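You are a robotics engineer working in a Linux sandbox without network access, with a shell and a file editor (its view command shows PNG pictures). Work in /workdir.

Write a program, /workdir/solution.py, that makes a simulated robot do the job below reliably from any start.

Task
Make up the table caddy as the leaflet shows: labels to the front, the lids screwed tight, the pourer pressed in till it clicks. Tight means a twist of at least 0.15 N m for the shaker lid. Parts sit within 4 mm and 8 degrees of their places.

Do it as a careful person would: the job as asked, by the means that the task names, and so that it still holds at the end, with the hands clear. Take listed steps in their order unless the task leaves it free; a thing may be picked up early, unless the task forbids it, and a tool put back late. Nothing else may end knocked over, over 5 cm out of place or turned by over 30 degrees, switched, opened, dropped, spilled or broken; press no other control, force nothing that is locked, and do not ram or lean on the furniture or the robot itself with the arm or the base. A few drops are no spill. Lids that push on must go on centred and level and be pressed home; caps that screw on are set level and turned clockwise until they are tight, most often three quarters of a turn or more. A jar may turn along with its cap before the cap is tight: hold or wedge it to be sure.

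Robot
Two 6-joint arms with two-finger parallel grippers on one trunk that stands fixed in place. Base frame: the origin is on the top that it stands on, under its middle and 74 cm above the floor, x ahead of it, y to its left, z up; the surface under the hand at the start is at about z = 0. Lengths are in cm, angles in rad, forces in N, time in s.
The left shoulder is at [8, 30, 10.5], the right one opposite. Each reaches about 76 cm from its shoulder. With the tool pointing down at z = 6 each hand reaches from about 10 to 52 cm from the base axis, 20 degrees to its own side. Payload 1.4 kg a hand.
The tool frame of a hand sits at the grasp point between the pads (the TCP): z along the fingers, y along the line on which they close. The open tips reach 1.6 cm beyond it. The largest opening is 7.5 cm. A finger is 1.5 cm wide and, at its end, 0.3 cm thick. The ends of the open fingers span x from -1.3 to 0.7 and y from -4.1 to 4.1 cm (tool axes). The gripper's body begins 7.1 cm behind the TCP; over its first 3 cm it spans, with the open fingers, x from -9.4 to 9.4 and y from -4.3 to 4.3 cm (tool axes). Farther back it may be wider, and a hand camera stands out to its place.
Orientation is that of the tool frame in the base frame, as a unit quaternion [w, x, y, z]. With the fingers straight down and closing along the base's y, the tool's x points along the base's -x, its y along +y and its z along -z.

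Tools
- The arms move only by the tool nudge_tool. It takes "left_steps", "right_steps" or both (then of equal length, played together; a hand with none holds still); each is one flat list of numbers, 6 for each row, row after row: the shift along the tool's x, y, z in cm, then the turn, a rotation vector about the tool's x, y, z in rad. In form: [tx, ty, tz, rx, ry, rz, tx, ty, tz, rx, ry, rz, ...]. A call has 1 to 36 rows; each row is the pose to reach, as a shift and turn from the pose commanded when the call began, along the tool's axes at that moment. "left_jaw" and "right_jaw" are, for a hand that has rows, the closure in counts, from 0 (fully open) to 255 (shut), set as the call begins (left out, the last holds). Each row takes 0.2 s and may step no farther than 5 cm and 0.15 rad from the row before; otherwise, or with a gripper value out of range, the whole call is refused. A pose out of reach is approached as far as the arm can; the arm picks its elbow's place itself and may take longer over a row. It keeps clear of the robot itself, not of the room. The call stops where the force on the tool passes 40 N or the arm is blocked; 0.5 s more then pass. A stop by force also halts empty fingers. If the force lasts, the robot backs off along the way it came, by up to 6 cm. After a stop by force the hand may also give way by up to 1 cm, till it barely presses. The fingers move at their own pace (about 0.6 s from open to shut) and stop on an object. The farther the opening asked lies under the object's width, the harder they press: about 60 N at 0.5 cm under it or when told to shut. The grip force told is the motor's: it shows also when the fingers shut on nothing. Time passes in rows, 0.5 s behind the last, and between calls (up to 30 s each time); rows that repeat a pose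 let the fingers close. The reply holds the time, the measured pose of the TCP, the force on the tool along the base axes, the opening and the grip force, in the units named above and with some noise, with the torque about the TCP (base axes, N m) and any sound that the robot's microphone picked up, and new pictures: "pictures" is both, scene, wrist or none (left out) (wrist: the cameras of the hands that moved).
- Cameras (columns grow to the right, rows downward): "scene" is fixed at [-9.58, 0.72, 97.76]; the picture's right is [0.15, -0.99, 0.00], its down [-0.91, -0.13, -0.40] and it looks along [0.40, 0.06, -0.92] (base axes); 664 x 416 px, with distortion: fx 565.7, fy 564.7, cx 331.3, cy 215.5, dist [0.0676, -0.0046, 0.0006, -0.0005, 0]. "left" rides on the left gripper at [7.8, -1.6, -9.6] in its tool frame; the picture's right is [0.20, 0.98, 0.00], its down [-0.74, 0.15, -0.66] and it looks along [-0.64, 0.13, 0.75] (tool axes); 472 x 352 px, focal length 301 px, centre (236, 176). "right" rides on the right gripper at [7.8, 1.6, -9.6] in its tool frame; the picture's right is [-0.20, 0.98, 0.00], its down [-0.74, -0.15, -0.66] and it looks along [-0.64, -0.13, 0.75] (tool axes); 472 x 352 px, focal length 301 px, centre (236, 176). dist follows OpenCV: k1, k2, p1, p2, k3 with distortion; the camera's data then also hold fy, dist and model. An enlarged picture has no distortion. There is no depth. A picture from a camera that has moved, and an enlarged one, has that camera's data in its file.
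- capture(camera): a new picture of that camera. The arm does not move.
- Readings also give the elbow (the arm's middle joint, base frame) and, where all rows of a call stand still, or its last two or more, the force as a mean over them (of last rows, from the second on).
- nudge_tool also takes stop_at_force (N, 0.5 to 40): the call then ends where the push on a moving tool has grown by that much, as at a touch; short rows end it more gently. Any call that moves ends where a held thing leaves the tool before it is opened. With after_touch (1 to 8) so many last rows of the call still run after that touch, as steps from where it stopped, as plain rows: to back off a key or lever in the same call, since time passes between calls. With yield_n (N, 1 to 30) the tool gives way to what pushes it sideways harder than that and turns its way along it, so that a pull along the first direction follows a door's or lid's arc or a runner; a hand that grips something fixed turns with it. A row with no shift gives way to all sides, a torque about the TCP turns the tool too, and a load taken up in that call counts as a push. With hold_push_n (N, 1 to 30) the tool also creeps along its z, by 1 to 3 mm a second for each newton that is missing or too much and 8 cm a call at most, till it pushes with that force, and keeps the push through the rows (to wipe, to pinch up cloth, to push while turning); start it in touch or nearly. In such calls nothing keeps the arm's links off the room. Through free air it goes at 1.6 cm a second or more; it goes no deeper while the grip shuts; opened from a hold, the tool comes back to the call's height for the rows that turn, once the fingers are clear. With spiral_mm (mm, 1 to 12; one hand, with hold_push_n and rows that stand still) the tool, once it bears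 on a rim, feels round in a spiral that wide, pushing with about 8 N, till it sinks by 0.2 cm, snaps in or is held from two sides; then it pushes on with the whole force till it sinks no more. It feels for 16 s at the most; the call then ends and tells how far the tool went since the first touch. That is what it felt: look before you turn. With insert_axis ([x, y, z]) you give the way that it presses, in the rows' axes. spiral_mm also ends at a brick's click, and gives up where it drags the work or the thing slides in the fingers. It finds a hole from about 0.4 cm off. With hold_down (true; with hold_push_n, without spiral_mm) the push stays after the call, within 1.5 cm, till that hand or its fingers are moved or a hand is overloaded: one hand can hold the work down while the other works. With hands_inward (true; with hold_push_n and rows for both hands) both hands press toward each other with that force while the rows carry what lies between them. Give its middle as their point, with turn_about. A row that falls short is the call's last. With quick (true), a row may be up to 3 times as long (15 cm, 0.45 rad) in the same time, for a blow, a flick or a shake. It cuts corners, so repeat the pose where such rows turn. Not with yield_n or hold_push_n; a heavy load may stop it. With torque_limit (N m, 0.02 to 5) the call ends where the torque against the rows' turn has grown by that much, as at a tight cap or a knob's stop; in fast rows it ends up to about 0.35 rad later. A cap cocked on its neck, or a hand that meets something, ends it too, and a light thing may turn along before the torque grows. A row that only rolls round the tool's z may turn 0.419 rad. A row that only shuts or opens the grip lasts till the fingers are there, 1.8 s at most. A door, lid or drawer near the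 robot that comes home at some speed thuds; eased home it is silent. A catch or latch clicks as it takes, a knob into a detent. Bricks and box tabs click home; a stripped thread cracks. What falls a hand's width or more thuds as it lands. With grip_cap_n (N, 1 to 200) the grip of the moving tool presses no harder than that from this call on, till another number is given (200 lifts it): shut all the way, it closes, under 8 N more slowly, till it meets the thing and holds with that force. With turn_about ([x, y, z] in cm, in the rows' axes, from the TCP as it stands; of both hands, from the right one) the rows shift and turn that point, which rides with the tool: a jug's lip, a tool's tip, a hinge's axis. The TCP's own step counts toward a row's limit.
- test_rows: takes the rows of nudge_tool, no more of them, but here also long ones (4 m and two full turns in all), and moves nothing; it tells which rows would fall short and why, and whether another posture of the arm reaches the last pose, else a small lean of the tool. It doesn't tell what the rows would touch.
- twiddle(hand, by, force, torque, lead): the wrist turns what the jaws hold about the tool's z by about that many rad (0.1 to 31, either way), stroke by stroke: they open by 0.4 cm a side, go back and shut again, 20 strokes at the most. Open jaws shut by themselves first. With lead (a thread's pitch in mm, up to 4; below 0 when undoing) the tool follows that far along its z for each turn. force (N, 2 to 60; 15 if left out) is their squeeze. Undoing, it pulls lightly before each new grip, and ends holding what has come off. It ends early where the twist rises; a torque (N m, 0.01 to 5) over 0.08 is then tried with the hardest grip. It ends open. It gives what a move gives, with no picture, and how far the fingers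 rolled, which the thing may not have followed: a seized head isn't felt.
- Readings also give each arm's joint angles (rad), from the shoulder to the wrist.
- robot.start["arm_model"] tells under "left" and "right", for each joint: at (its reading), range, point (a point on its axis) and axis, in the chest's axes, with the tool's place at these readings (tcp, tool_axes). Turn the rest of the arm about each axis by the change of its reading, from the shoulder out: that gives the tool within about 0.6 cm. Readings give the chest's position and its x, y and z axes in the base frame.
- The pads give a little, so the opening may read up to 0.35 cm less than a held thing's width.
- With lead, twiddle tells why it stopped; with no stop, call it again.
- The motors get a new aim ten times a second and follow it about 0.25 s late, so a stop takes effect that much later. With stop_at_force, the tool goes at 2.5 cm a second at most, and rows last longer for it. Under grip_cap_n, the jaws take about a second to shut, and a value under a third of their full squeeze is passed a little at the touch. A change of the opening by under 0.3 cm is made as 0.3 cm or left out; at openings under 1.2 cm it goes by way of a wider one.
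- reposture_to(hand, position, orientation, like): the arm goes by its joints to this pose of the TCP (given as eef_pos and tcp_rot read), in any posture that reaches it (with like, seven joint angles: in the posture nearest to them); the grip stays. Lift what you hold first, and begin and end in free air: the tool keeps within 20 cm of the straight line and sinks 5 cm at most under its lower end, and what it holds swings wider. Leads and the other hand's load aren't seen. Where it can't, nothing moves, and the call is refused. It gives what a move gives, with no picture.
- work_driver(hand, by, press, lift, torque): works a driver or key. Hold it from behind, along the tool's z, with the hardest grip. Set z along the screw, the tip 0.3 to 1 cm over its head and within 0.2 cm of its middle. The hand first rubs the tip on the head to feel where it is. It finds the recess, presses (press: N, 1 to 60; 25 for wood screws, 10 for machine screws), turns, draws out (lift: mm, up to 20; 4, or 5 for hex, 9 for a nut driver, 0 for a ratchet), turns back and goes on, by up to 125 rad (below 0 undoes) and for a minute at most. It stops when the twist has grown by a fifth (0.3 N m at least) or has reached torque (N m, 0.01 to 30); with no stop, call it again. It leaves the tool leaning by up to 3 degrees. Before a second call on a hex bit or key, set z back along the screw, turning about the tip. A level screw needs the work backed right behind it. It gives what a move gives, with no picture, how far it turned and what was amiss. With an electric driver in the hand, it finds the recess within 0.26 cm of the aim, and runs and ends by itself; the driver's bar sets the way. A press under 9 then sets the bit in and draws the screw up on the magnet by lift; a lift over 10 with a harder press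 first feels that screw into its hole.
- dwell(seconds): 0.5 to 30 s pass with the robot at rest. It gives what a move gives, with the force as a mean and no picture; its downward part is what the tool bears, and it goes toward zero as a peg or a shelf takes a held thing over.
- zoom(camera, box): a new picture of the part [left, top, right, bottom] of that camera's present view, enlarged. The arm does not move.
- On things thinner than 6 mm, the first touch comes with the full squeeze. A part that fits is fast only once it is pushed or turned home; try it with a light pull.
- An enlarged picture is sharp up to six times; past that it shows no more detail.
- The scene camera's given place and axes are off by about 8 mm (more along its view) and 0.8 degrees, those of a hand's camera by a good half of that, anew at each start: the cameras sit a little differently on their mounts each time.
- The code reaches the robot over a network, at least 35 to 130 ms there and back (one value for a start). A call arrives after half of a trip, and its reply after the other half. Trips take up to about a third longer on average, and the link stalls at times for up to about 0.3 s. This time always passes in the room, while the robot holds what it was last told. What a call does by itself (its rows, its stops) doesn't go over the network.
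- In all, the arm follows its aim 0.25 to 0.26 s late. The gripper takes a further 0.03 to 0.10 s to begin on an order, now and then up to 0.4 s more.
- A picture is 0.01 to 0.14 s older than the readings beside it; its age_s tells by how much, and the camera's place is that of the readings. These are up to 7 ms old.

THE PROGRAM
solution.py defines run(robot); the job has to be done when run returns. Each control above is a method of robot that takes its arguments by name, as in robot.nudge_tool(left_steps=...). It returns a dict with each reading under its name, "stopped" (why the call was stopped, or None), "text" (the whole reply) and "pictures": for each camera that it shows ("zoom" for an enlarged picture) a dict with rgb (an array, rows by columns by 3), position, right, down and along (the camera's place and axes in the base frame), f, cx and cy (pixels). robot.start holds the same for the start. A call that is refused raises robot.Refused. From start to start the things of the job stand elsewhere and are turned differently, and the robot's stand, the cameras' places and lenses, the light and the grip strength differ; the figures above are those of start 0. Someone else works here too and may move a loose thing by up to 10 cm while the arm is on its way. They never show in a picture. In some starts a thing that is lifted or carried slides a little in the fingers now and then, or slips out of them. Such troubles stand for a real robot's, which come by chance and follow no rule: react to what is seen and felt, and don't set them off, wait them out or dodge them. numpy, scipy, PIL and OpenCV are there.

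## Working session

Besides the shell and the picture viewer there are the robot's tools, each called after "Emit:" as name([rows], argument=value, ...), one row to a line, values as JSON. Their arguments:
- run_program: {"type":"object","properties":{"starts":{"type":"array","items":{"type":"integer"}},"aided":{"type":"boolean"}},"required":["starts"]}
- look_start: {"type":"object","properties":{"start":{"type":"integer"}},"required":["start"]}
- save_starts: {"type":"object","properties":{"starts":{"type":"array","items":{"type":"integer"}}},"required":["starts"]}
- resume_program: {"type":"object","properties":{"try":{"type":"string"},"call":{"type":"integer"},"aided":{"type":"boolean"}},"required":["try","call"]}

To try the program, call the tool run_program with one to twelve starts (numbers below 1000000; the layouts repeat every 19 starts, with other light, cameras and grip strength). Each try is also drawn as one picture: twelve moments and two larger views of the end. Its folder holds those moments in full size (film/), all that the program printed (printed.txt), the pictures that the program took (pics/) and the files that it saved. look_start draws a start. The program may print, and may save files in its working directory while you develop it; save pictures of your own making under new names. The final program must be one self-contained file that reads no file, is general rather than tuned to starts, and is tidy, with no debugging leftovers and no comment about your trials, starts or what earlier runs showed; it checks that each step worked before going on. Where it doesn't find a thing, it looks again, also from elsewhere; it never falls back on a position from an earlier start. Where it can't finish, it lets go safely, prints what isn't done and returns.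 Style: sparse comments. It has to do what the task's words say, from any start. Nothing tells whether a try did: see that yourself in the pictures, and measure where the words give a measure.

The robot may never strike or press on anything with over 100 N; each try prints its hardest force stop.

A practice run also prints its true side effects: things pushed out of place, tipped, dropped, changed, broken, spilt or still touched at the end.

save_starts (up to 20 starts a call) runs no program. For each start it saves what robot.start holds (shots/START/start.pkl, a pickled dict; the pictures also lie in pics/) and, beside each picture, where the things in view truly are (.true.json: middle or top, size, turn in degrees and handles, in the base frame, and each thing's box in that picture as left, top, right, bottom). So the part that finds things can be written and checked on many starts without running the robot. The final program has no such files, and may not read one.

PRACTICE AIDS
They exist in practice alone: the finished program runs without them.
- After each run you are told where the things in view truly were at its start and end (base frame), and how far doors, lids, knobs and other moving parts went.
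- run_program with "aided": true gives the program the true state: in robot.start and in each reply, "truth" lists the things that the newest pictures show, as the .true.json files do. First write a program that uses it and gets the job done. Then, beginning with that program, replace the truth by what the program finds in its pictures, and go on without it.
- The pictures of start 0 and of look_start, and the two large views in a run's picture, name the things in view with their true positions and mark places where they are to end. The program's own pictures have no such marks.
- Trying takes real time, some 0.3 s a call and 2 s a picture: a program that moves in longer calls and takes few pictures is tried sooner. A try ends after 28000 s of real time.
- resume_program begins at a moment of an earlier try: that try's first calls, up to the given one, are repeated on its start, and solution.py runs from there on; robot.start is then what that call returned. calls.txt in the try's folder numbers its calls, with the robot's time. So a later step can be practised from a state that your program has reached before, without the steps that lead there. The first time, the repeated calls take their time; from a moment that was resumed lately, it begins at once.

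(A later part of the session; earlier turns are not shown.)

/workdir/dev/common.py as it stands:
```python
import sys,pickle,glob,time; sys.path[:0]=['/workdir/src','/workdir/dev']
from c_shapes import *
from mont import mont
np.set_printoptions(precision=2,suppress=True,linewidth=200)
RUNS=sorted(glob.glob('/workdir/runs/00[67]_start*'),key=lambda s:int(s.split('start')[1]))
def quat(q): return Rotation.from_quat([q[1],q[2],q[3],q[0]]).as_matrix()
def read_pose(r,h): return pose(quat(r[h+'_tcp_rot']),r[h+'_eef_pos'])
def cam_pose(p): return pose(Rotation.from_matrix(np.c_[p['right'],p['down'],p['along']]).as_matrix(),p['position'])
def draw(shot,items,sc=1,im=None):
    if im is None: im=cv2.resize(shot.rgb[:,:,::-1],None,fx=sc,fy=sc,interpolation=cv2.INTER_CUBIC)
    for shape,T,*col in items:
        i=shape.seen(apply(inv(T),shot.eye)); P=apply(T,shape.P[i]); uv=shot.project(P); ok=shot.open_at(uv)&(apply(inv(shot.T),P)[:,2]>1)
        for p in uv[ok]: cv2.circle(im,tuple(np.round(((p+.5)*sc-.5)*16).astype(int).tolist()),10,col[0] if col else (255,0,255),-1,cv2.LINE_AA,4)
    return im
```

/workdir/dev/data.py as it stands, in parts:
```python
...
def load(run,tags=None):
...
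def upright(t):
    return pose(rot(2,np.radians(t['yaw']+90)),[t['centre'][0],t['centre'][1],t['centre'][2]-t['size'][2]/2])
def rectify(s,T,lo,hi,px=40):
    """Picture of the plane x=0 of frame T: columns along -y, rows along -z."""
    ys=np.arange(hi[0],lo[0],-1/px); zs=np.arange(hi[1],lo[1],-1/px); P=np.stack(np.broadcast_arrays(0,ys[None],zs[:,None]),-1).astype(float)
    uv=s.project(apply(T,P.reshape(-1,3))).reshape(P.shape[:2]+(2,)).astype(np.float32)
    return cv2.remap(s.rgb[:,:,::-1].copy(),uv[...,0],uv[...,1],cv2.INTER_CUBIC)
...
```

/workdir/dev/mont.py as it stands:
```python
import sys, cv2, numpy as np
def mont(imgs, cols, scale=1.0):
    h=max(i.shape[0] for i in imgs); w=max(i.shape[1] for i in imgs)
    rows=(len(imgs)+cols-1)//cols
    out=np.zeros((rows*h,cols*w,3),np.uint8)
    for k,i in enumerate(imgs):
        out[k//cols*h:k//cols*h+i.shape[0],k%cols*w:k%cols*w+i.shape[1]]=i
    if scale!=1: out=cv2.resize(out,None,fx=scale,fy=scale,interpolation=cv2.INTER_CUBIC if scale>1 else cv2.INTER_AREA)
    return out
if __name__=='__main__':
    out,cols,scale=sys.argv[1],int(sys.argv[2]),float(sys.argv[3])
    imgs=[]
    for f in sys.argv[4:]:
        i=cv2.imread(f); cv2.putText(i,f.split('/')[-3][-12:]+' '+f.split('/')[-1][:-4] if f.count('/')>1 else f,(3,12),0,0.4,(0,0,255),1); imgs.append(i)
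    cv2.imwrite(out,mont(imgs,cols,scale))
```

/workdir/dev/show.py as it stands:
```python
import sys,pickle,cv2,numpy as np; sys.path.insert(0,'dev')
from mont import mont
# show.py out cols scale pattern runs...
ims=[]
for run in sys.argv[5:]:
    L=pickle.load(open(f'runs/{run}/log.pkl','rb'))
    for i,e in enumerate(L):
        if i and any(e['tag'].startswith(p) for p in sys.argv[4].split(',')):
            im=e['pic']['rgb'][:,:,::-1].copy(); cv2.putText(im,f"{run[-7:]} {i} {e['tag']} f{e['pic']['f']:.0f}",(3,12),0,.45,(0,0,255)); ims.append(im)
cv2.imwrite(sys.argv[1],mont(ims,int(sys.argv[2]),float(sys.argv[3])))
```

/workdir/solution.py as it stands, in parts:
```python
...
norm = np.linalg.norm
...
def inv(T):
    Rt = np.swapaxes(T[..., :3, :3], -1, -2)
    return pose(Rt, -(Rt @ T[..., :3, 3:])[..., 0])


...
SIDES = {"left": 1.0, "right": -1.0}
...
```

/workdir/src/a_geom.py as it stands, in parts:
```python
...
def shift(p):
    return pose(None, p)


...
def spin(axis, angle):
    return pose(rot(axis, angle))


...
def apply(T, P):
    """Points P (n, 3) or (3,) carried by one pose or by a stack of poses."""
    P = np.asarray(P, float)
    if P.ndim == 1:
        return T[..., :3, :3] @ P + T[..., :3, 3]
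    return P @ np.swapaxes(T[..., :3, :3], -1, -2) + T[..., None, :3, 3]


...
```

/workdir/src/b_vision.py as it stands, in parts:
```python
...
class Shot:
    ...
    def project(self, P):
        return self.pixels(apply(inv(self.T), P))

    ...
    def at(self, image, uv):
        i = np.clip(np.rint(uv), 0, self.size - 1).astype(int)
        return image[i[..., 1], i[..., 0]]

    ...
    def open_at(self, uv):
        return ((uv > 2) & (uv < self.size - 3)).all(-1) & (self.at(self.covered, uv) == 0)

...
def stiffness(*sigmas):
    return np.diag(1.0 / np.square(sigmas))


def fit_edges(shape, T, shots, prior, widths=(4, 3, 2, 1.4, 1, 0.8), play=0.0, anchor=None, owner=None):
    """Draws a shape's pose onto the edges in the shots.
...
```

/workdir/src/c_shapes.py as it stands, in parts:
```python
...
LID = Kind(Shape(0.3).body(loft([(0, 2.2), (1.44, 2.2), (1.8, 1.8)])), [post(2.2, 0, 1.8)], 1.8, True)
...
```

View /workdir/v/a.png

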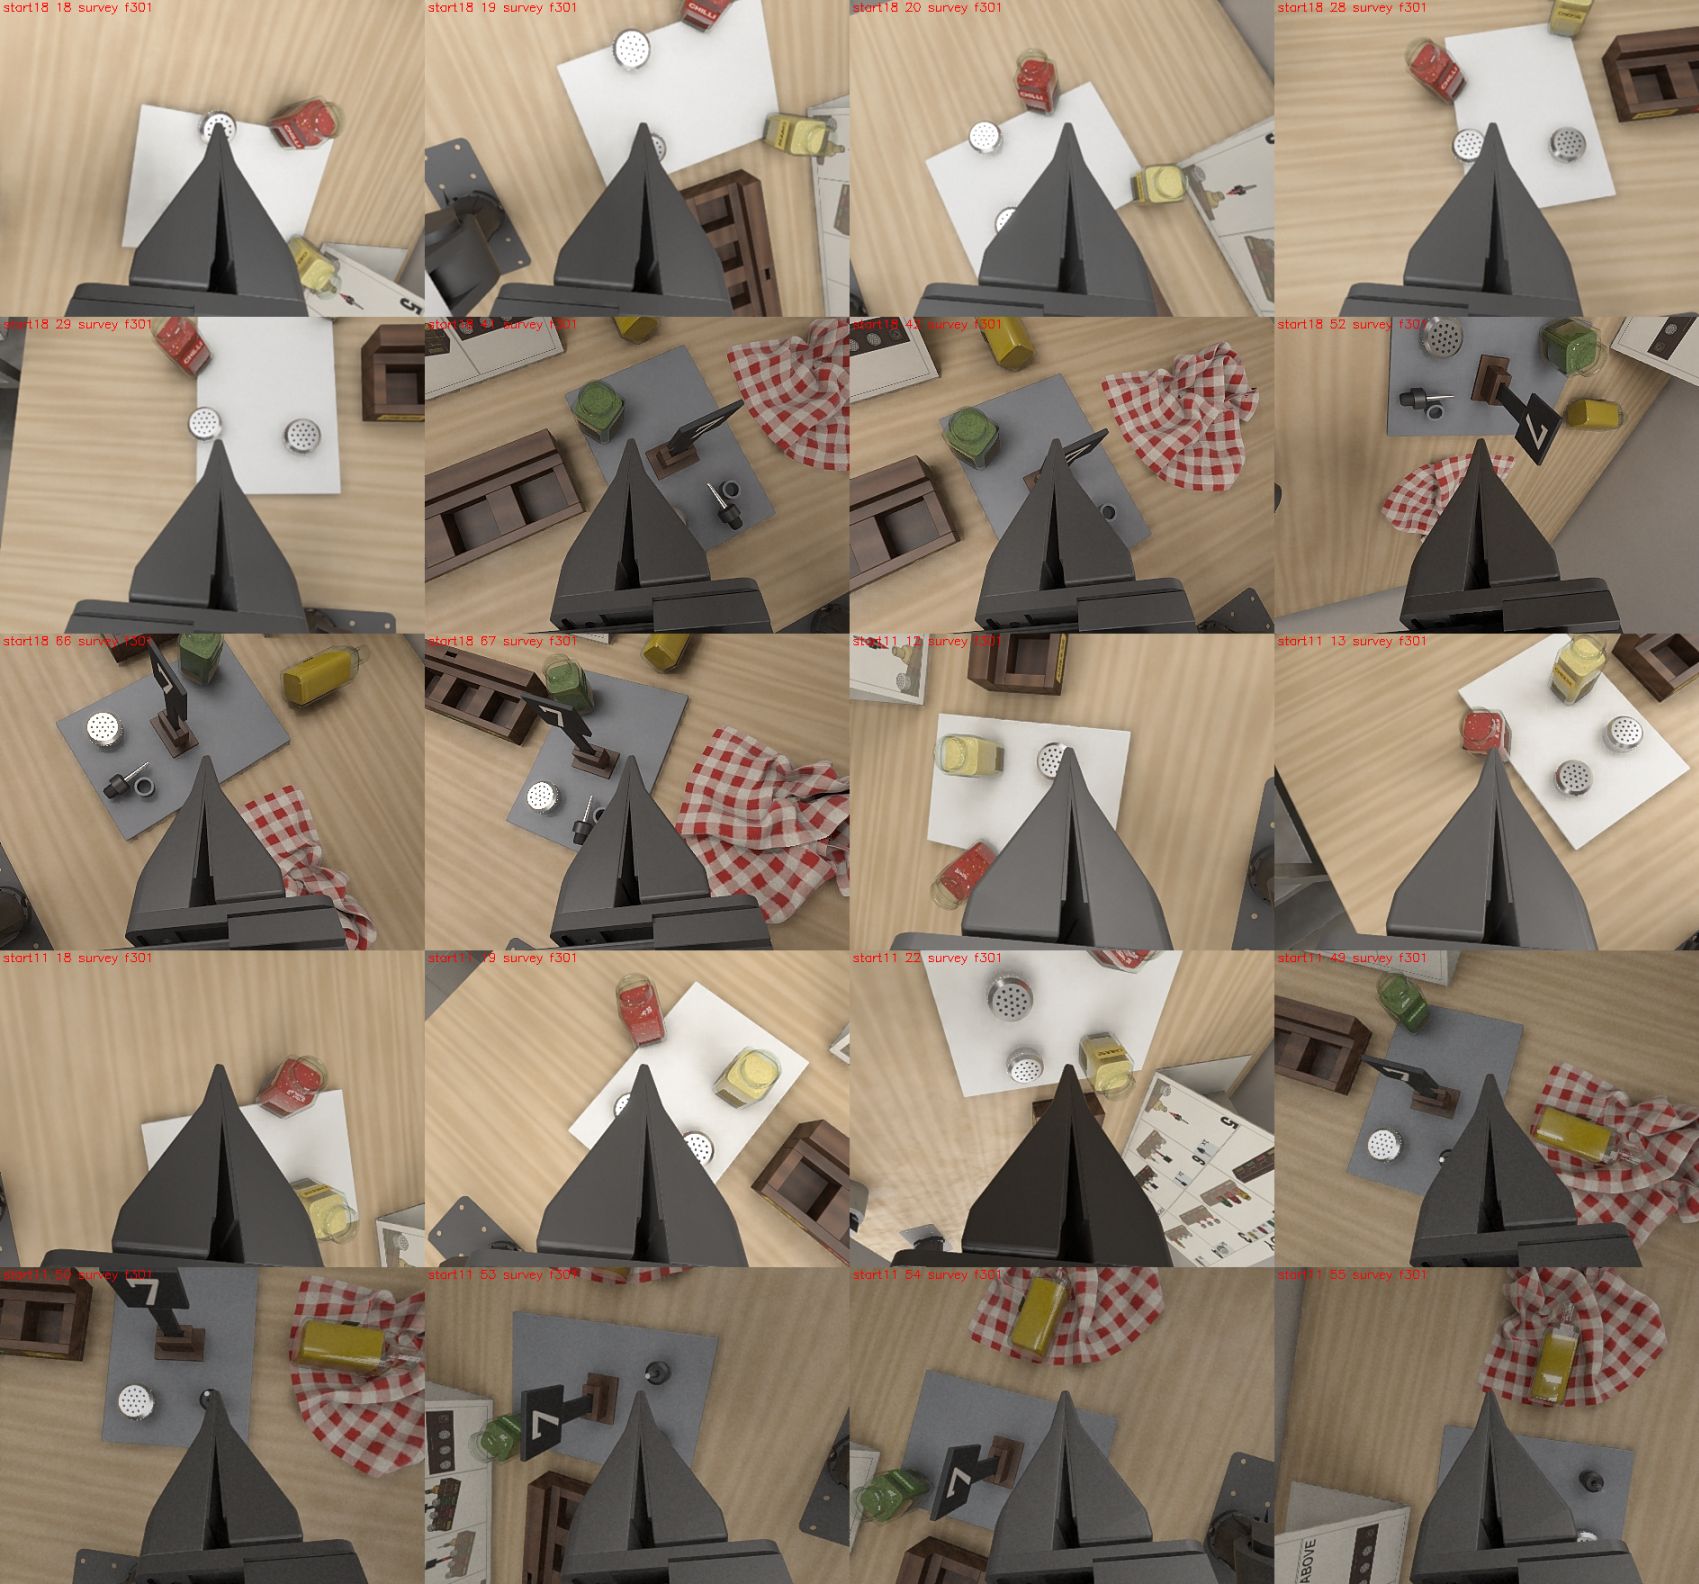

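```bash
cd /workdir && cat > dev/ls.py <<'E'
from data import *
for run in RUNS:
    L=pickle.load(open(run+'/log.pkl','rb')); from collections import Counter
    print(run[-8:],dict(Counter(e['tag'] for e in L[1:])))
    print('    odd:',[(t['name'],t['centre'],t['yaw'],t['tilt']) for t in L[0]['things'] if t.get('tilt',0)>3])
E
python dev/ls.py; python dev/show.py v/a.png 5 0.7 "zoom cheese,zoom chilli,zoom oregano" 007_start12 007_start11 007_start7
```

```text
7_start0 {'scene': 1, 'cheese shaker': 2, 'zoom cheese shaker': 2, 'cal': 22, 'chilli shaker': 2, 'zoom chilli shaker': 2, 'shaker lid': 3, 'zoom shaker lid': 3, 'survey': 10, 'finger': 8, 'oregano shaker': 2, 'zoom oregano shaker': 2, 'oil pourer': 2, 'zoom oil pourer': 2, 'oil cruet': 2, 'zoom oil cruet': 2, 'table number sign': 2, 'zoom table number sign': 2}
    odd: [('shaker lid', [24.0, 21.4, 1.6], 1.0, 19)]
7_start1 {'scene': 1, 'shaker lid': 3, 'zoom shaker lid': 3, 'cal': 22, 'chilli shaker': 2, 'zoom chilli shaker': 2, 'survey': 10, 'cheese shaker': 2, 'zoom cheese shaker': 2, 'finger': 8, 'oil pourer': 2, 'zoom oil pourer': 2, 'table number sign': 2, 'zoom table number sign': 2, 'oil cruet': 2, 'zoom oil cruet': 2, 'oregano shaker': 2, 'zoom oregano shaker': 2}
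    odd: [('oil cruet', [57.9, -28.6, 2.3], -117.0, 90)]
7_start3 {'scene': 1, 'cal': 22, 'chilli shaker': 2, 'zoom chilli shaker': 2, 'survey': 10, 'cheese shaker': 2, 'zoom cheese shaker': 2, 'shaker lid': 3, 'zoom shaker lid': 3, 'finger': 8, 'oil pourer': 2, 'zoom oil pourer': 2, 'table number sign': 2, 'zoom table number sign': 2, 'oregano shaker': 2, 'zoom oregano shaker': 2, 'oil cruet': 2, 'zoom oil cruet': 2}
    odd: [('oil cruet', [41.6, -38.6, 2.3], -1.0, 90)]
7_start5 {'scene': 1, 'cal': 22, 'cheese shaker': 2, 'zoom cheese shaker': 2, 'shaker lid': 3, 'zoom shaker lid': 3, 'chilli shaker': 2, 'zoom chilli shaker': 2, 'survey': 10, 'finger': 8, 'oil pourer': 2, 'zoom oil pourer': 2, 'oregano shaker': 2, 'zoom oregano shaker': 2, 'table number sign': 2, 'zoom table number sign': 2, 'oil cruet': 2, 'zoom oil cruet': 2}
    odd: [('shaker lid', [31.2, 35.6, 1.6], -113.0, 19), ('oil pourer', [29.5, -31.0, 2.0], 57.0, 90)]
7_start6 {'scene': 1, 'cheese shaker': 2, 'zoom cheese shaker': 2, 'shaker lid': 3, 'zoom shaker lid': 3, 'cal': 22, 'survey': 10, 'chilli shaker': 2, 'zoom chilli shaker': 2, 'finger': 8, 'oil pourer': 2, 'zoom oil pourer': 2, 'table number sign': 2, 'zoom table number sign': 2, 'oil cruet': 2, 'zoom oil cruet': 2, 'oregano shaker': 2, 'zoom oregano shaker': 2}
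    odd: [('oregano shaker', [50.9, -28.1, 2.3], 12.0, 90), ('oil cruet', [42.3, -46.7, 2.3], -159.0, 90)]
7_start7 {'scene': 1, 'shaker lid': 3, 'zoom shaker lid': 3, 'survey': 10, 'cheese shaker': 2, 'zoom cheese shaker': 2, 'cal': 22, 'chilli shaker': 2, 'zoom chilli shaker': 2, 'finger': 8, 'oil pourer': 2, 'zoom oil pourer': 2, 'table number sign': 2, 'zoom table number sign': 2, 'oil cruet': 2, 'zoom oil cruet': 2, 'oregano shaker': 2, 'zoom oregano shaker': 2}
    odd: [('oil cruet', [57.9, -42.3, 2.3], -22.0, 90)]
7_start9 {'scene': 1, 'cal': 22, 'cheese shaker': 2, 'zoom cheese shaker': 2, 'chilli shaker': 2, 'zoom chilli shaker': 2, 'survey': 10, 'shaker lid': 3, 'zoom shaker lid': 3, 'finger': 8, 'table number sign': 2, 'zoom table number sign': 2, 'oil pourer': 2, 'zoom oil pourer': 2, 'oregano shaker': 2, 'zoom oregano shaker': 2, 'oil cruet': 2, 'zoom oil cruet': 2}
    odd: [('chilli shaker', [55.7, 39.5, 2.3], 67.0, 90)]
_start10 {'scene': 1, 'chilli shaker': 2, 'zoom chilli shaker': 2, 'cal': 22, 'shaker lid': 2, 'zoom shaker lid': 2, 'survey': 10, 'cheese shaker': 2, 'zoom cheese shaker': 2, 'finger': 8, 'oregano shaker': 2, 'zoom oregano shaker': 2, 'oil pourer': 2, 'zoom oil pourer': 2, 'table number sign': 2, 'zoom table number sign': 2, 'oil cruet': 2, 'zoom oil cruet': 2}
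    odd: [('chilli shaker', [42.2, 46.1, 2.3], 29.0, 90)]
_start11 {'scene': 1, 'cal': 22, 'cheese shaker': 2, 'zoom cheese shaker': 2, 'survey': 10, 'chilli shaker': 2, 'zoom chilli shaker': 2, 'shaker lid': 2, 'zoom shaker lid': 2, 'finger': 8, 'oil cruet': 2, 'zoom oil cruet': 2, 'oil pourer': 2, 'zoom oil pourer': 2, 'table number sign': 2, 'zoom table number sign': 2, 'oregano shaker': 2, 'zoom oregano shaker': 2}
    odd: [('chilli shaker', [40.1, 36.4, 4.7], 141.0, 16), ('oil cruet', [36.1, -50.0, 2.4], -77.0, 90)]
_start12 {'scene': 1, 'survey': 10, 'chilli shaker': 2, 'zoom chilli shaker': 2, 'cheese shaker': 2, 'zoom cheese shaker': 2, 'cal': 22, 'shaker lid': 3, 'zoom shaker lid': 3, 'finger': 8, 'oil cruet': 2, 'zoom oil cruet': 2, 'table number sign': 2, 'zoom table number sign': 2, 'oregano shaker': 2, 'zoom oregano shaker': 2, 'oil pourer': 2, 'zoom oil pourer': 2}
    odd: [('cheese shaker', [56.3, 39.5, 2.3], -92.0, 90), ('oil cruet', [56.8, -31.0, 3.0], -90.0, 90)]
_start13 {'scene': 1, 'cal': 22, 'chilli shaker': 2, 'zoom chilli shaker': 2, 'survey': 10, 'cheese shaker': 2, 'zoom cheese shaker': 2, 'shaker lid': 3, 'zoom shaker lid': 3, 'finger': 8, 'table number sign': 2, 'zoom table number sign': 2, 'oil cruet': 2, 'zoom oil cruet': 2, 'oregano shaker': 2, 'zoom oregano shaker': 2, 'oil pourer': 2, 'zoom oil pourer': 2}
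    odd: [('oregano shaker', [49.6, 2.1, 2.3], -89.0, 90), ('oil pourer', [23.4, -12.4, 2.0], -21.0, 90)]
_start15 {'scene': 1, 'shaker lid': 3, 'zoom shaker lid': 3, 'survey': 10, 'cal': 22, 'chilli shaker': 2, 'zoom chilli shaker': 2, 'cheese shaker': 2, 'zoom cheese shaker': 2, 'finger': 8, 'table number sign': 2, 'zoom table number sign': 2, 'oregano shaker': 2, 'zoom oregano shaker': 2, 'oil pourer': 2, 'zoom oil pourer': 2, 'oil cruet': 2, 'zoom oil cruet': 2}
    odd: [('oregano shaker', [42.8, -30.6, 4.6], 90.0, 20), ('oil pourer', [23.3, -42.0, 2.0], -79.0, 90)]
_start17 {'scene': 1, 'chilli shaker': 2, 'zoom chilli shaker': 2, 'shaker lid': 3, 'zoom shaker lid': 3, 'cheese shaker': 2, 'zoom cheese shaker': 2, 'cal': 22, 'survey': 10, 'finger': 8, 'table number sign': 2, 'zoom table number sign': 2, 'oil cruet': 2, 'zoom oil cruet': 2, 'oil pourer': 2, 'zoom oil pourer': 2, 'oregano shaker': 2, 'zoom oregano shaker': 2}
    odd: [('oil pourer', [29.2, -31.6, 2.0], -123.0, 90)]
_start18 {'scene': 1, 'cal': 22, 'cheese shaker': 2, 'zoom cheese shaker': 2, 'chilli shaker': 2, 'zoom chilli shaker': 2, 'survey': 10, 'shaker lid': 3, 'zoom shaker lid': 3, 'finger': 8, 'oregano shaker': 2, 'zoom oregano shaker': 2, 'oil pourer': 2, 'zoom oil pourer': 2, 'oil cruet': 2, 'zoom oil cruet': 2, 'table number sign': 2, 'zoom table number sign': 2}
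    odd: [('chilli shaker', [40.8, 46.5, 4.7], -42.0, 16), ('oil cruet', [57.1, -23.2, 3.0], 89.0, 90), ('oil pourer', [26.5, -23.1, 2.0], -80.0, 90)]
```

View /workdir/v/a.png

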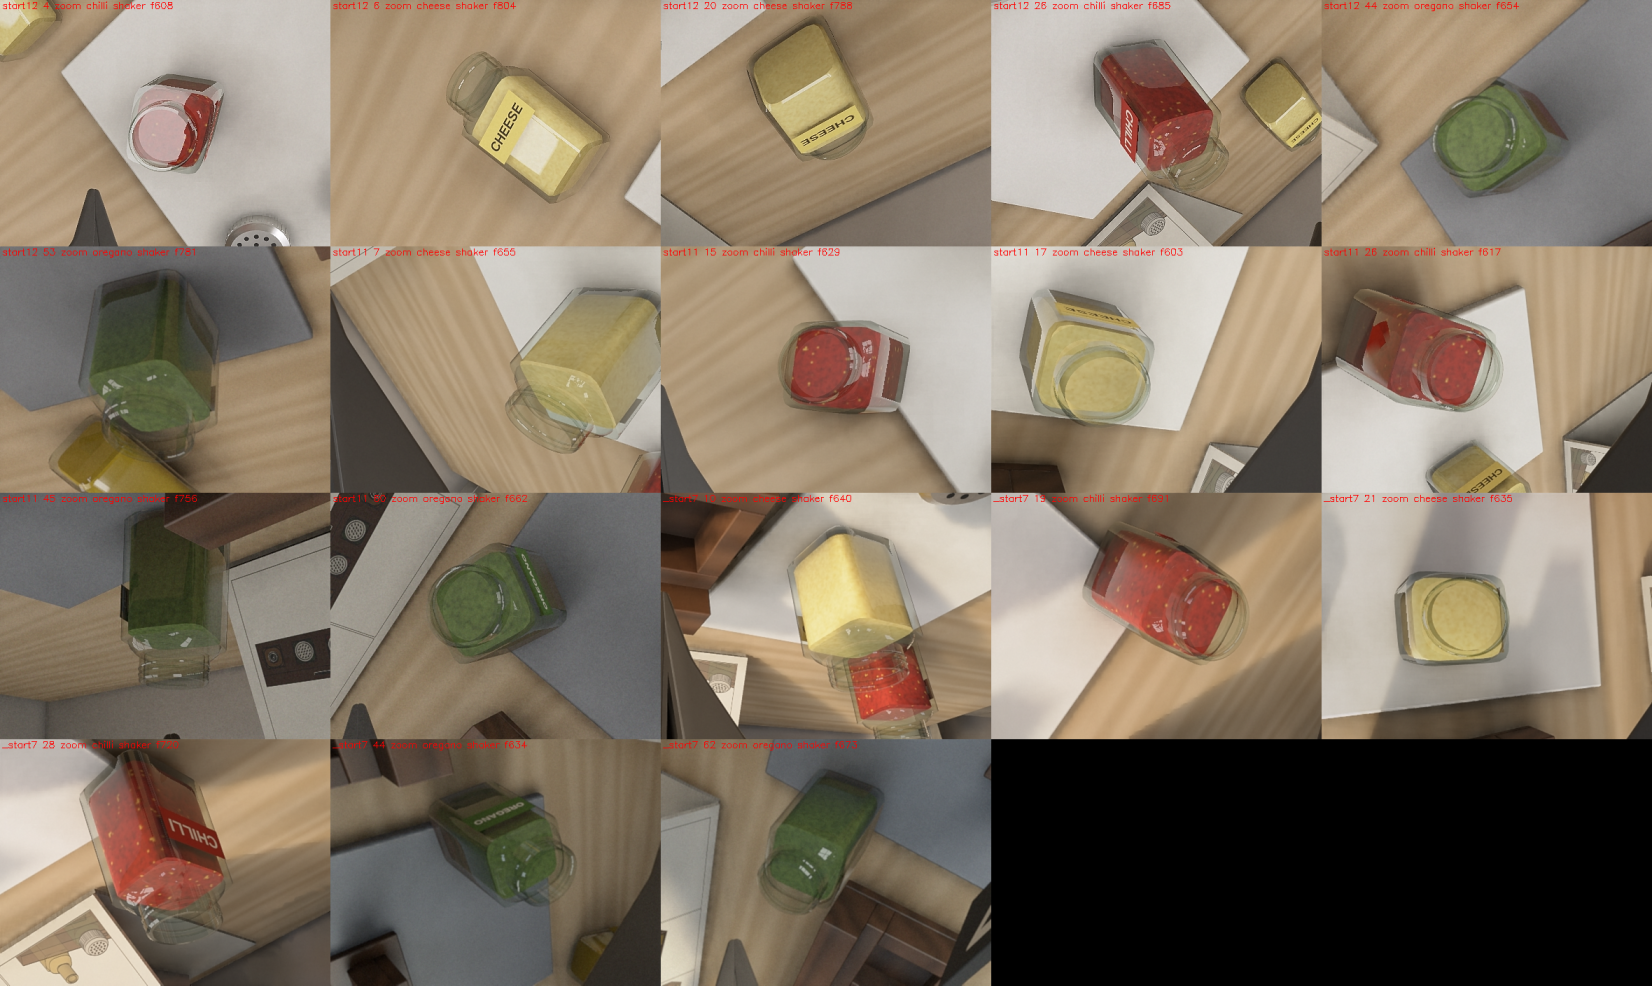

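```bash
cd /workdir && python dev/show.py v/a.png 6 0.6 "zoom shaker lid,zoom oil pourer,zoom table" 007_start5 007_start0 007_start7 007_start15
```

```text
(no output)
```

View /workdir/v/a.png

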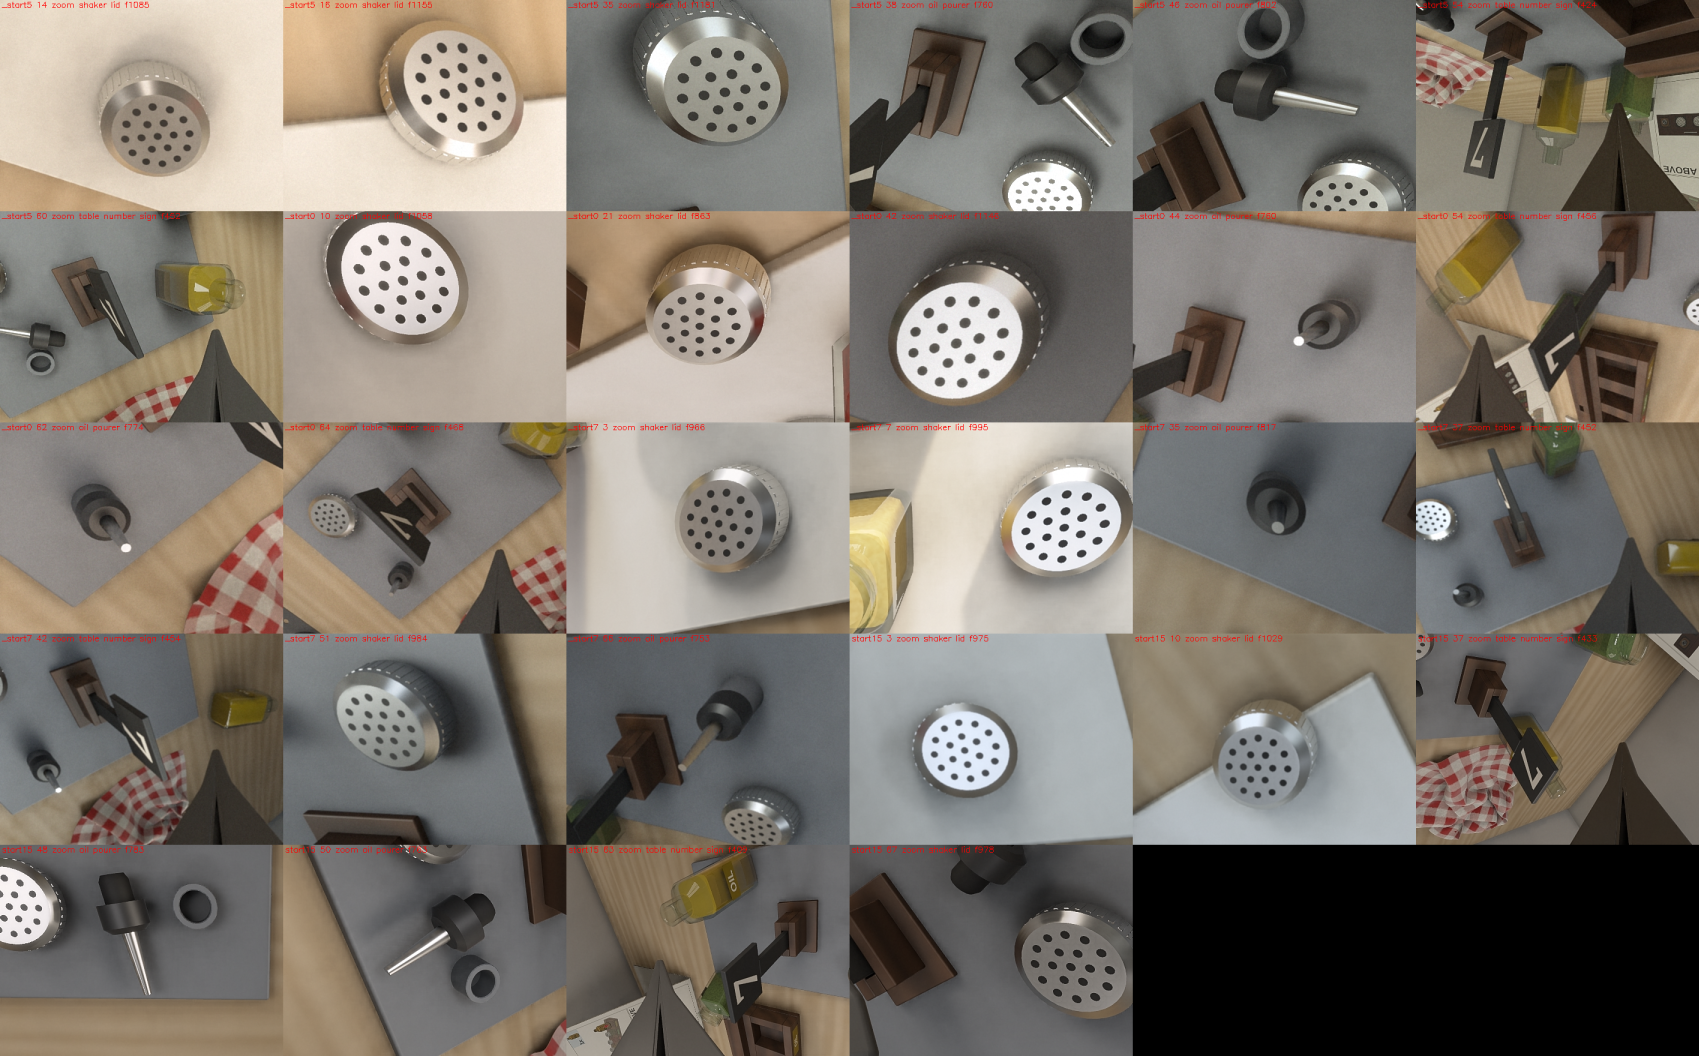

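```bash
cd /workdir && export OMP_NUM_THREADS=1 OPENBLAS_NUM_THREADS=1 && cat > dev/p1.py <<'E'
from data import *
def feats(s):
    L=np.log(s.smooth+4); return np.dstack([L[...,1]-.6*L[...,0]-.4*L[...,2],L[...,0]-L[...,2],L.mean(2)])
S={}
for run in RUNS:
    things,shots=load(run,('survey','cal'))
    for h in SIDES:
        cal=[s for s in shots if s.h==h and s.tag=='cal'][:5]
        ref=np.median(np.concatenate([feats(s)[s.covered==0][::7] for s in cal]),0)
        out={}
        for s in shots:
            if s.h!=h or s.tag!='survey': continue
            F=feats(s); m=np.median(F[s.covered==0][::7],0); F=F-ref; 
            for t in things:
                if 'size' not in t or t['name'] in('caddy leaflet','table caddy'): continue
                c=np.array(t['centre'],float); n=t['name']; r=1.2
                if t['tilt']<30: c[2]+={'oil cruet':-2,'oil pourer':-1.2,'table number sign':-1}.get(n,-1.2 if n.endswith('shaker') else 0)
                elif n=='oil pourer': continue
                if n in('oil pourer','table number sign'): r=.4
                if 'board' in n: r=8; c[2]=.8
                P=c+np.random.uniform(-r,r,(60,3))*(1,1,0 if 'board' in n else 1); uv=s.project(P); ok=s.open_at(uv)&(apply(inv(s.T),P)[:,2]>1)
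                if ok.mean()>.7: v=s.at(F,uv[ok]); v[:,2]-=m[2]-ref[2]; out.setdefault(n,[]).append(v)
            P=np.c_[np.random.uniform(10,45,300),np.random.uniform(-60,60,300),np.zeros(300)]; uv=s.project(P); ok=s.open_at(uv)&(apply(inv(s.T),P)[:,2]>1)
            v=s.at(F,uv[ok]); v[:,2]-=m[2]-ref[2]; out.setdefault('any',[]).append(v)
        print(run[-7:],h,ref,' '.join('%s %s'%(k[:8],np.median(np.concatenate(v),0)) for k,v in out.items() if k[:3] in('che','ore','whi','gre') or k=='oil cruet'))
        for k,v in out.items(): S.setdefault(k,[]).extend(v)
for k,v in S.items(): print(k.ljust(20),*np.percentile(np.concatenate(v),[5,20,50,80,95],axis=0).T)
E
python dev/p1.py
```

```text
_start0 left [-0.02  0.38  4.97] white pa [ 0.   -0.28  0.23] cheese s [0.11 0.13 0.01]
_start0 right [-0.    0.27  4.93] oil crue [ 0.23  0.82 -0.51] grey par [-0.01 -0.22 -0.08] oregano  [ 0.2   0.04 -0.34]
_start1 left [-0.    0.26  4.73] cheese s [ 0.13  0.3  -0.35] white pa [ 0.01 -0.18  0.28]
_start1 right [-0.    0.31  4.92] oregano  [ 0.27  0.06 -0.48] oil crue [ 0.33  0.94 -0.55] grey par [-0.01 -0.33 -0.08]
_start3 left [-0.01  0.37  4.7 ] cheese s [0.12 0.12 0.13] white pa [ 0.01 -0.25  0.27]
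_start3 right [0.   0.25 4.81] oregano  [ 0.23  0.06 -0.15] oil crue [ 0.34  1.03 -0.42] grey par [-0.01 -0.27  0.02]
_start5 left [-0.01  0.42  4.9 ] cheese s [0.11 0.13 0.01] white pa [ 0.   -0.3   0.29]
_start5 right [0.03 0.34 5.01] oregano  [ 0.21 -0.01 -0.45] oil crue [ 0.14  0.44 -0.41] grey par [-0.01 -0.32 -0.1 ]
_start6 left [-0.02  0.13  4.92] cheese s [ 0.12  0.34 -0.07] white pa [ 0.01 -0.09  0.23]
_start6 right [-0.01  0.24  5.02] oregano  [ 0.26  0.1  -0.33] oil crue [ 0.31  0.91 -0.3 ] grey par [-0.01 -0.25 -0.05]
_start7 left [-0.01  0.21  4.71] cheese s [0.12 0.29 0.11] white pa [ 0.01 -0.14  0.21]
_start7 right [0.01 0.22 4.93] oregano  [ 0.24  0.06 -0.32] oil crue [ 0.42  1.27 -0.55] grey par [-0.   -0.29  0.  ]
_start9 left [-0.02  0.32  5.  ] cheese s [ 0.11  0.14 -0.02] white pa [ 0.01 -0.26  0.23]
_start9 right [0.   0.25 5.05] oregano  [ 0.23  0.02 -0.35] oil crue [ 0.17  0.51 -0.27] grey par [-0.   -0.3  -0.07]
start10 left [-0.01  0.25  4.95] white pa [ 0.01 -0.21  0.22] cheese s [0.11 0.17 0.05]
start10 right [-0.    0.26  4.84] oregano  [ 0.26  0.02 -0.48] grey par [-0.   -0.33 -0.11] oil crue [ 0.26  0.75 -0.35]
start11 left [-0.    0.27  4.92] cheese s [0.11 0.19 0.  ] white pa [ 0.01 -0.21  0.16]
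start11 right [0.   0.19 4.69] oregano  [ 0.24  0.11 -0.42] oil crue [ 0.42  1.27 -0.43] grey par [-0.   -0.21 -0.07]
start12 left [-0.01  0.22  4.97] cheese s [0.11 0.24 0.14] white pa [ 0.   -0.17  0.26]
start12 right [-0.    0.33  4.97] oregano  [ 0.23 -0.01 -0.4 ] oil crue [ 0.31  0.88 -0.41] grey par [-0.01 -0.32 -0.08]
start13 left [0.   0.33 4.82] cheese s [ 0.11  0.18 -0.03] white pa [ 0.   -0.26  0.27]
start13 right [0.   0.37 4.84] oregano  [ 0.29  0.05 -0.29] oil crue [ 0.12  0.34 -0.15] grey par [-0.01 -0.35 -0.05]
start15 left [0.02 0.2  4.67] cheese s [ 0.11  0.17 -0.08] white pa [-0.   -0.27  0.31]
start15 right [-0.    0.2   4.69] oregano  [ 0.23  0.08 -0.32] grey par [-0.   -0.19 -0.2 ] oil crue [ 0.24  0.79 -0.39]
start17 left [0.   0.22 4.83] cheese s [ 0.11  0.16 -0.02] white pa [ 0.   -0.25  0.26]
start17 right [-0.02  0.3   5.01] oregano  [ 0.23  0.01 -0.39] grey par [-0.   -0.31 -0.07] oil crue [ 0.2   0.72 -0.52]
start18 left [-0.01  0.14  4.94] cheese s [ 0.12  0.3  -0.14] white pa [ 0.01 -0.13  0.26]
start18 right [-0.01  0.32  4.86] oregano  [ 0.23 -0.   -0.34] grey par [-0.   -0.32 -0.06] oil crue [ 0.32  0.89 -0.28]
chilli shaker        [-0.45 -0.39 -0.32 -0.22 -0.12] [0.05 0.3  0.53 0.71 0.84] [-0.8  -0.62 -0.5  -0.36 -0.04]
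shaker lid           [-0.01 -0.    0.    0.01  0.01] [-0.34 -0.3  -0.25 -0.17 -0.12] [-0.32 -0.07  0.27  0.48  0.64]
white parts board    [-0.09  0.    0.    0.01  0.02] [-0.3  -0.26 -0.21 -0.13  0.21] [-0.44  0.08  0.25  0.31  0.37]
any                  [-0.11 -0.01  0.    0.01  0.01] [-0.31 -0.17  0.03  0.13  0.28] [-0.76 -0.16  0.02  0.17  0.31]
cheese shaker        [0.07 0.1  0.11 0.12 0.15] [0.08 0.13 0.19 0.3  0.52] [-0.49 -0.2  -0.    0.08  0.16]
oil cruet            [0.04 0.15 0.29 0.37 0.46] [-0.04  0.47  0.85  1.09  1.35] [-0.63 -0.53 -0.41 -0.23  0.23]
oil pourer           [-0.03 -0.02 -0.01  0.    0.01] [-0.32 -0.29 -0.25 -0.19 -0.14] [-1.12 -0.87 -0.68 -0.45 -0.24]
sign rest            [-0.1  -0.08 -0.06 -0.03  0.  ] [-0.22 -0.11  0.03  0.15  0.26] [-1.4  -1.19 -0.85 -0.58 -0.4 ]
grey parts board     [-0.06 -0.01 -0.    0.    0.01] [-0.34 -0.33 -0.27 -0.18  0.1 ] [-1.09 -0.45 -0.07  0.01  0.19]
oregano shaker       [0.12 0.19 0.24 0.27 0.3 ] [-0.13 -0.03  0.04  0.11  0.18] [-0.87 -0.61 -0.36 -0.27 -0.09]
table number sign    [-0.04 -0.02 -0.01  0.    0.01] [-0.28 -0.24 -0.17 -0.1  -0.03] [-1.32 -1.2  -1.11 -1.   -0.79]
```

```bash
cd /workdir && export OMP_NUM_THREADS=1 OPENBLAS_NUM_THREADS=1 && cat > dev/p2.py <<'E'
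from data import *
ims=[]
for run in RUNS[1:8]:
    things,shots=load(run,('zoom shaker lid',))
    for s in shots:
        ts=[t for t in things if t['name']=='shaker lid' and t['tilt']<3]; t=min(ts,key=lambda t:norm(s.project(np.array(t['centre']))-s.size/2))
        f=fit_edges(LID.shape,upright(t),[s],stiffness(.3,.3,.1,.01,.01,.01),widths=(6,4,3,2,1.4,1))
        if f.support<.55: continue
        T=f.T@shift([0,0,1.82])@spin(1,np.pi/2); im=rectify(s,T,(-2.4,-2.4),(2.4,2.4),60); g=im.mean(2); Y,X=np.mgrid[:g.shape[0],:g.shape[1]]; R=np.hypot(X-144,Y-144)/60
        v=g[R<1.65]; m=((g<(np.percentile(v,5)+np.percentile(v,60))/2)&(R<1.65)).astype(np.uint8); n,l,st,c=cv2.connectedComponentsWithStats(m)
        if n==20:
            c=c[1:]; c0=c.mean(0); d=(c-c0)/60; r=norm(d,axis=1); o=np.argsort(r); a=np.degrees(np.arctan2(d[:,1],d[:,0]))
            print(run[-7:],'c',(c0-144)/60,'r1 %.3f r2 %.3f dot %.3f'%(r[o[1:7]].mean(),r[o[7:]].mean(),np.sqrt(st[1:,4].mean()/np.pi)/60),'a1',(a[o[1:7]]%60).round(),'a2',(a[o[7:]]%30).round()[:5])
        ims.append(im)
# the cup in the grey board's frame
for run in RUNS:
    L=pickle.load(open(run+'/log.pkl','rb')); th={t['name']:t for t in L[0]['things']}; b=th['grey parts board']; p=th['oil pourer']
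    if p['tilt']<3: print(apply(inv(upright(b)),np.array(p['centre'])),end=' ')
cv2.imwrite('v/a.png',mont(ims[:6],6,.7))
E
python dev/p2.py
```

```text
_start1 c [-0.01  0.  ] r1 0.647 r2 1.293 dot 0.163 a1 [60. 60. 60. 60. 60. 60.] a2 [30. 30. 30. 30. 30.]
_start3 c [0.01 0.  ] r1 0.647 r2 1.292 dot 0.161 a1 [60.  0. 60.  0. 60.  0.] a2 [ 0.  0.  0.  0. 30.]
_start3 c [0.01 0.  ] r1 0.647 r2 1.294 dot 0.158 a1 [60. 60. 60. 60. 60. 60.] a2 [30. 30. 30. 30. 30.]
_start5 c [-0.01  0.  ] r1 0.647 r2 1.294 dot 0.157 a1 [0. 0. 0. 0. 0. 0.] a2 [0. 0. 0. 0. 0.]
_start5 c [0.   0.01] r1 0.647 r2 1.294 dot 0.161 a1 [60. 60. 60. 60. 60. 60.] a2 [30. 30. 30. 30. 30.]
_start6 c [0. 0.] r1 0.646 r2 1.294 dot 0.157 a1 [60. 60. 60. 60. 60. 60.] a2 [30. 30. 30.  0. 30.]
_start6 c [0.01 0.01] r1 0.648 r2 1.298 dot 0.158 a1 [ 0.  0. 60. 60.  0. 60.] a2 [30.  0. 30.  0. 30.]
_start7 c [0. 0.] r1 0.646 r2 1.294 dot 0.158 a1 [60. 60. 60. 60. 60. 60.] a2 [30. 30. 30. 30. 30.]
_start7 c [ 0. -0.] r1 0.647 r2 1.294 dot 0.154 a1 [60. 60. 60. 60. 60.  0.] a2 [ 0. 30. 30.  0. 30.]
_start7 c [-0.01  0.  ] r1 0.648 r2 1.295 dot 0.155 a1 [59. 59. 59. 60. 60. 59.] a2 [29. 30. 30. 29. 29.]
_start9 c [ 0.01 -0.  ] r1 0.652 r2 1.303 dot 0.155 a1 [60.  0. 60.  0. 59. 59.] a2 [30. 30. 29. 29. 30.]
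_start9 c [-0. -0.] r1 0.646 r2 1.294 dot 0.152 a1 [60. 60. 60.  0. 60. 60.] a2 [30. 30. 30. 30. 30.]
start10 c [-0. -0.] r1 0.647 r2 1.294 dot 0.162 a1 [60. 60. 60. 60. 60. 60.] a2 [30. 29. 30. 30. 30.]
start10 c [-0. -0.] r1 0.646 r2 1.294 dot 0.159 a1 [0. 0. 0. 0. 0. 0.] a2 [0. 0. 0. 0. 0.]
[-7.5 -4.5  4.1] [-7.5 -4.4  4.1] [-7.5 -4.5  4.1] [-7.44 -4.59  4.1 ] [-7.47 -4.6   4.1 ] [-7.5 -4.5  4.1] [-7.43 -4.57  4.1 ] [-7.46 -4.54  4.1 ] [-7.47 -4.5   4.1 ] 
```

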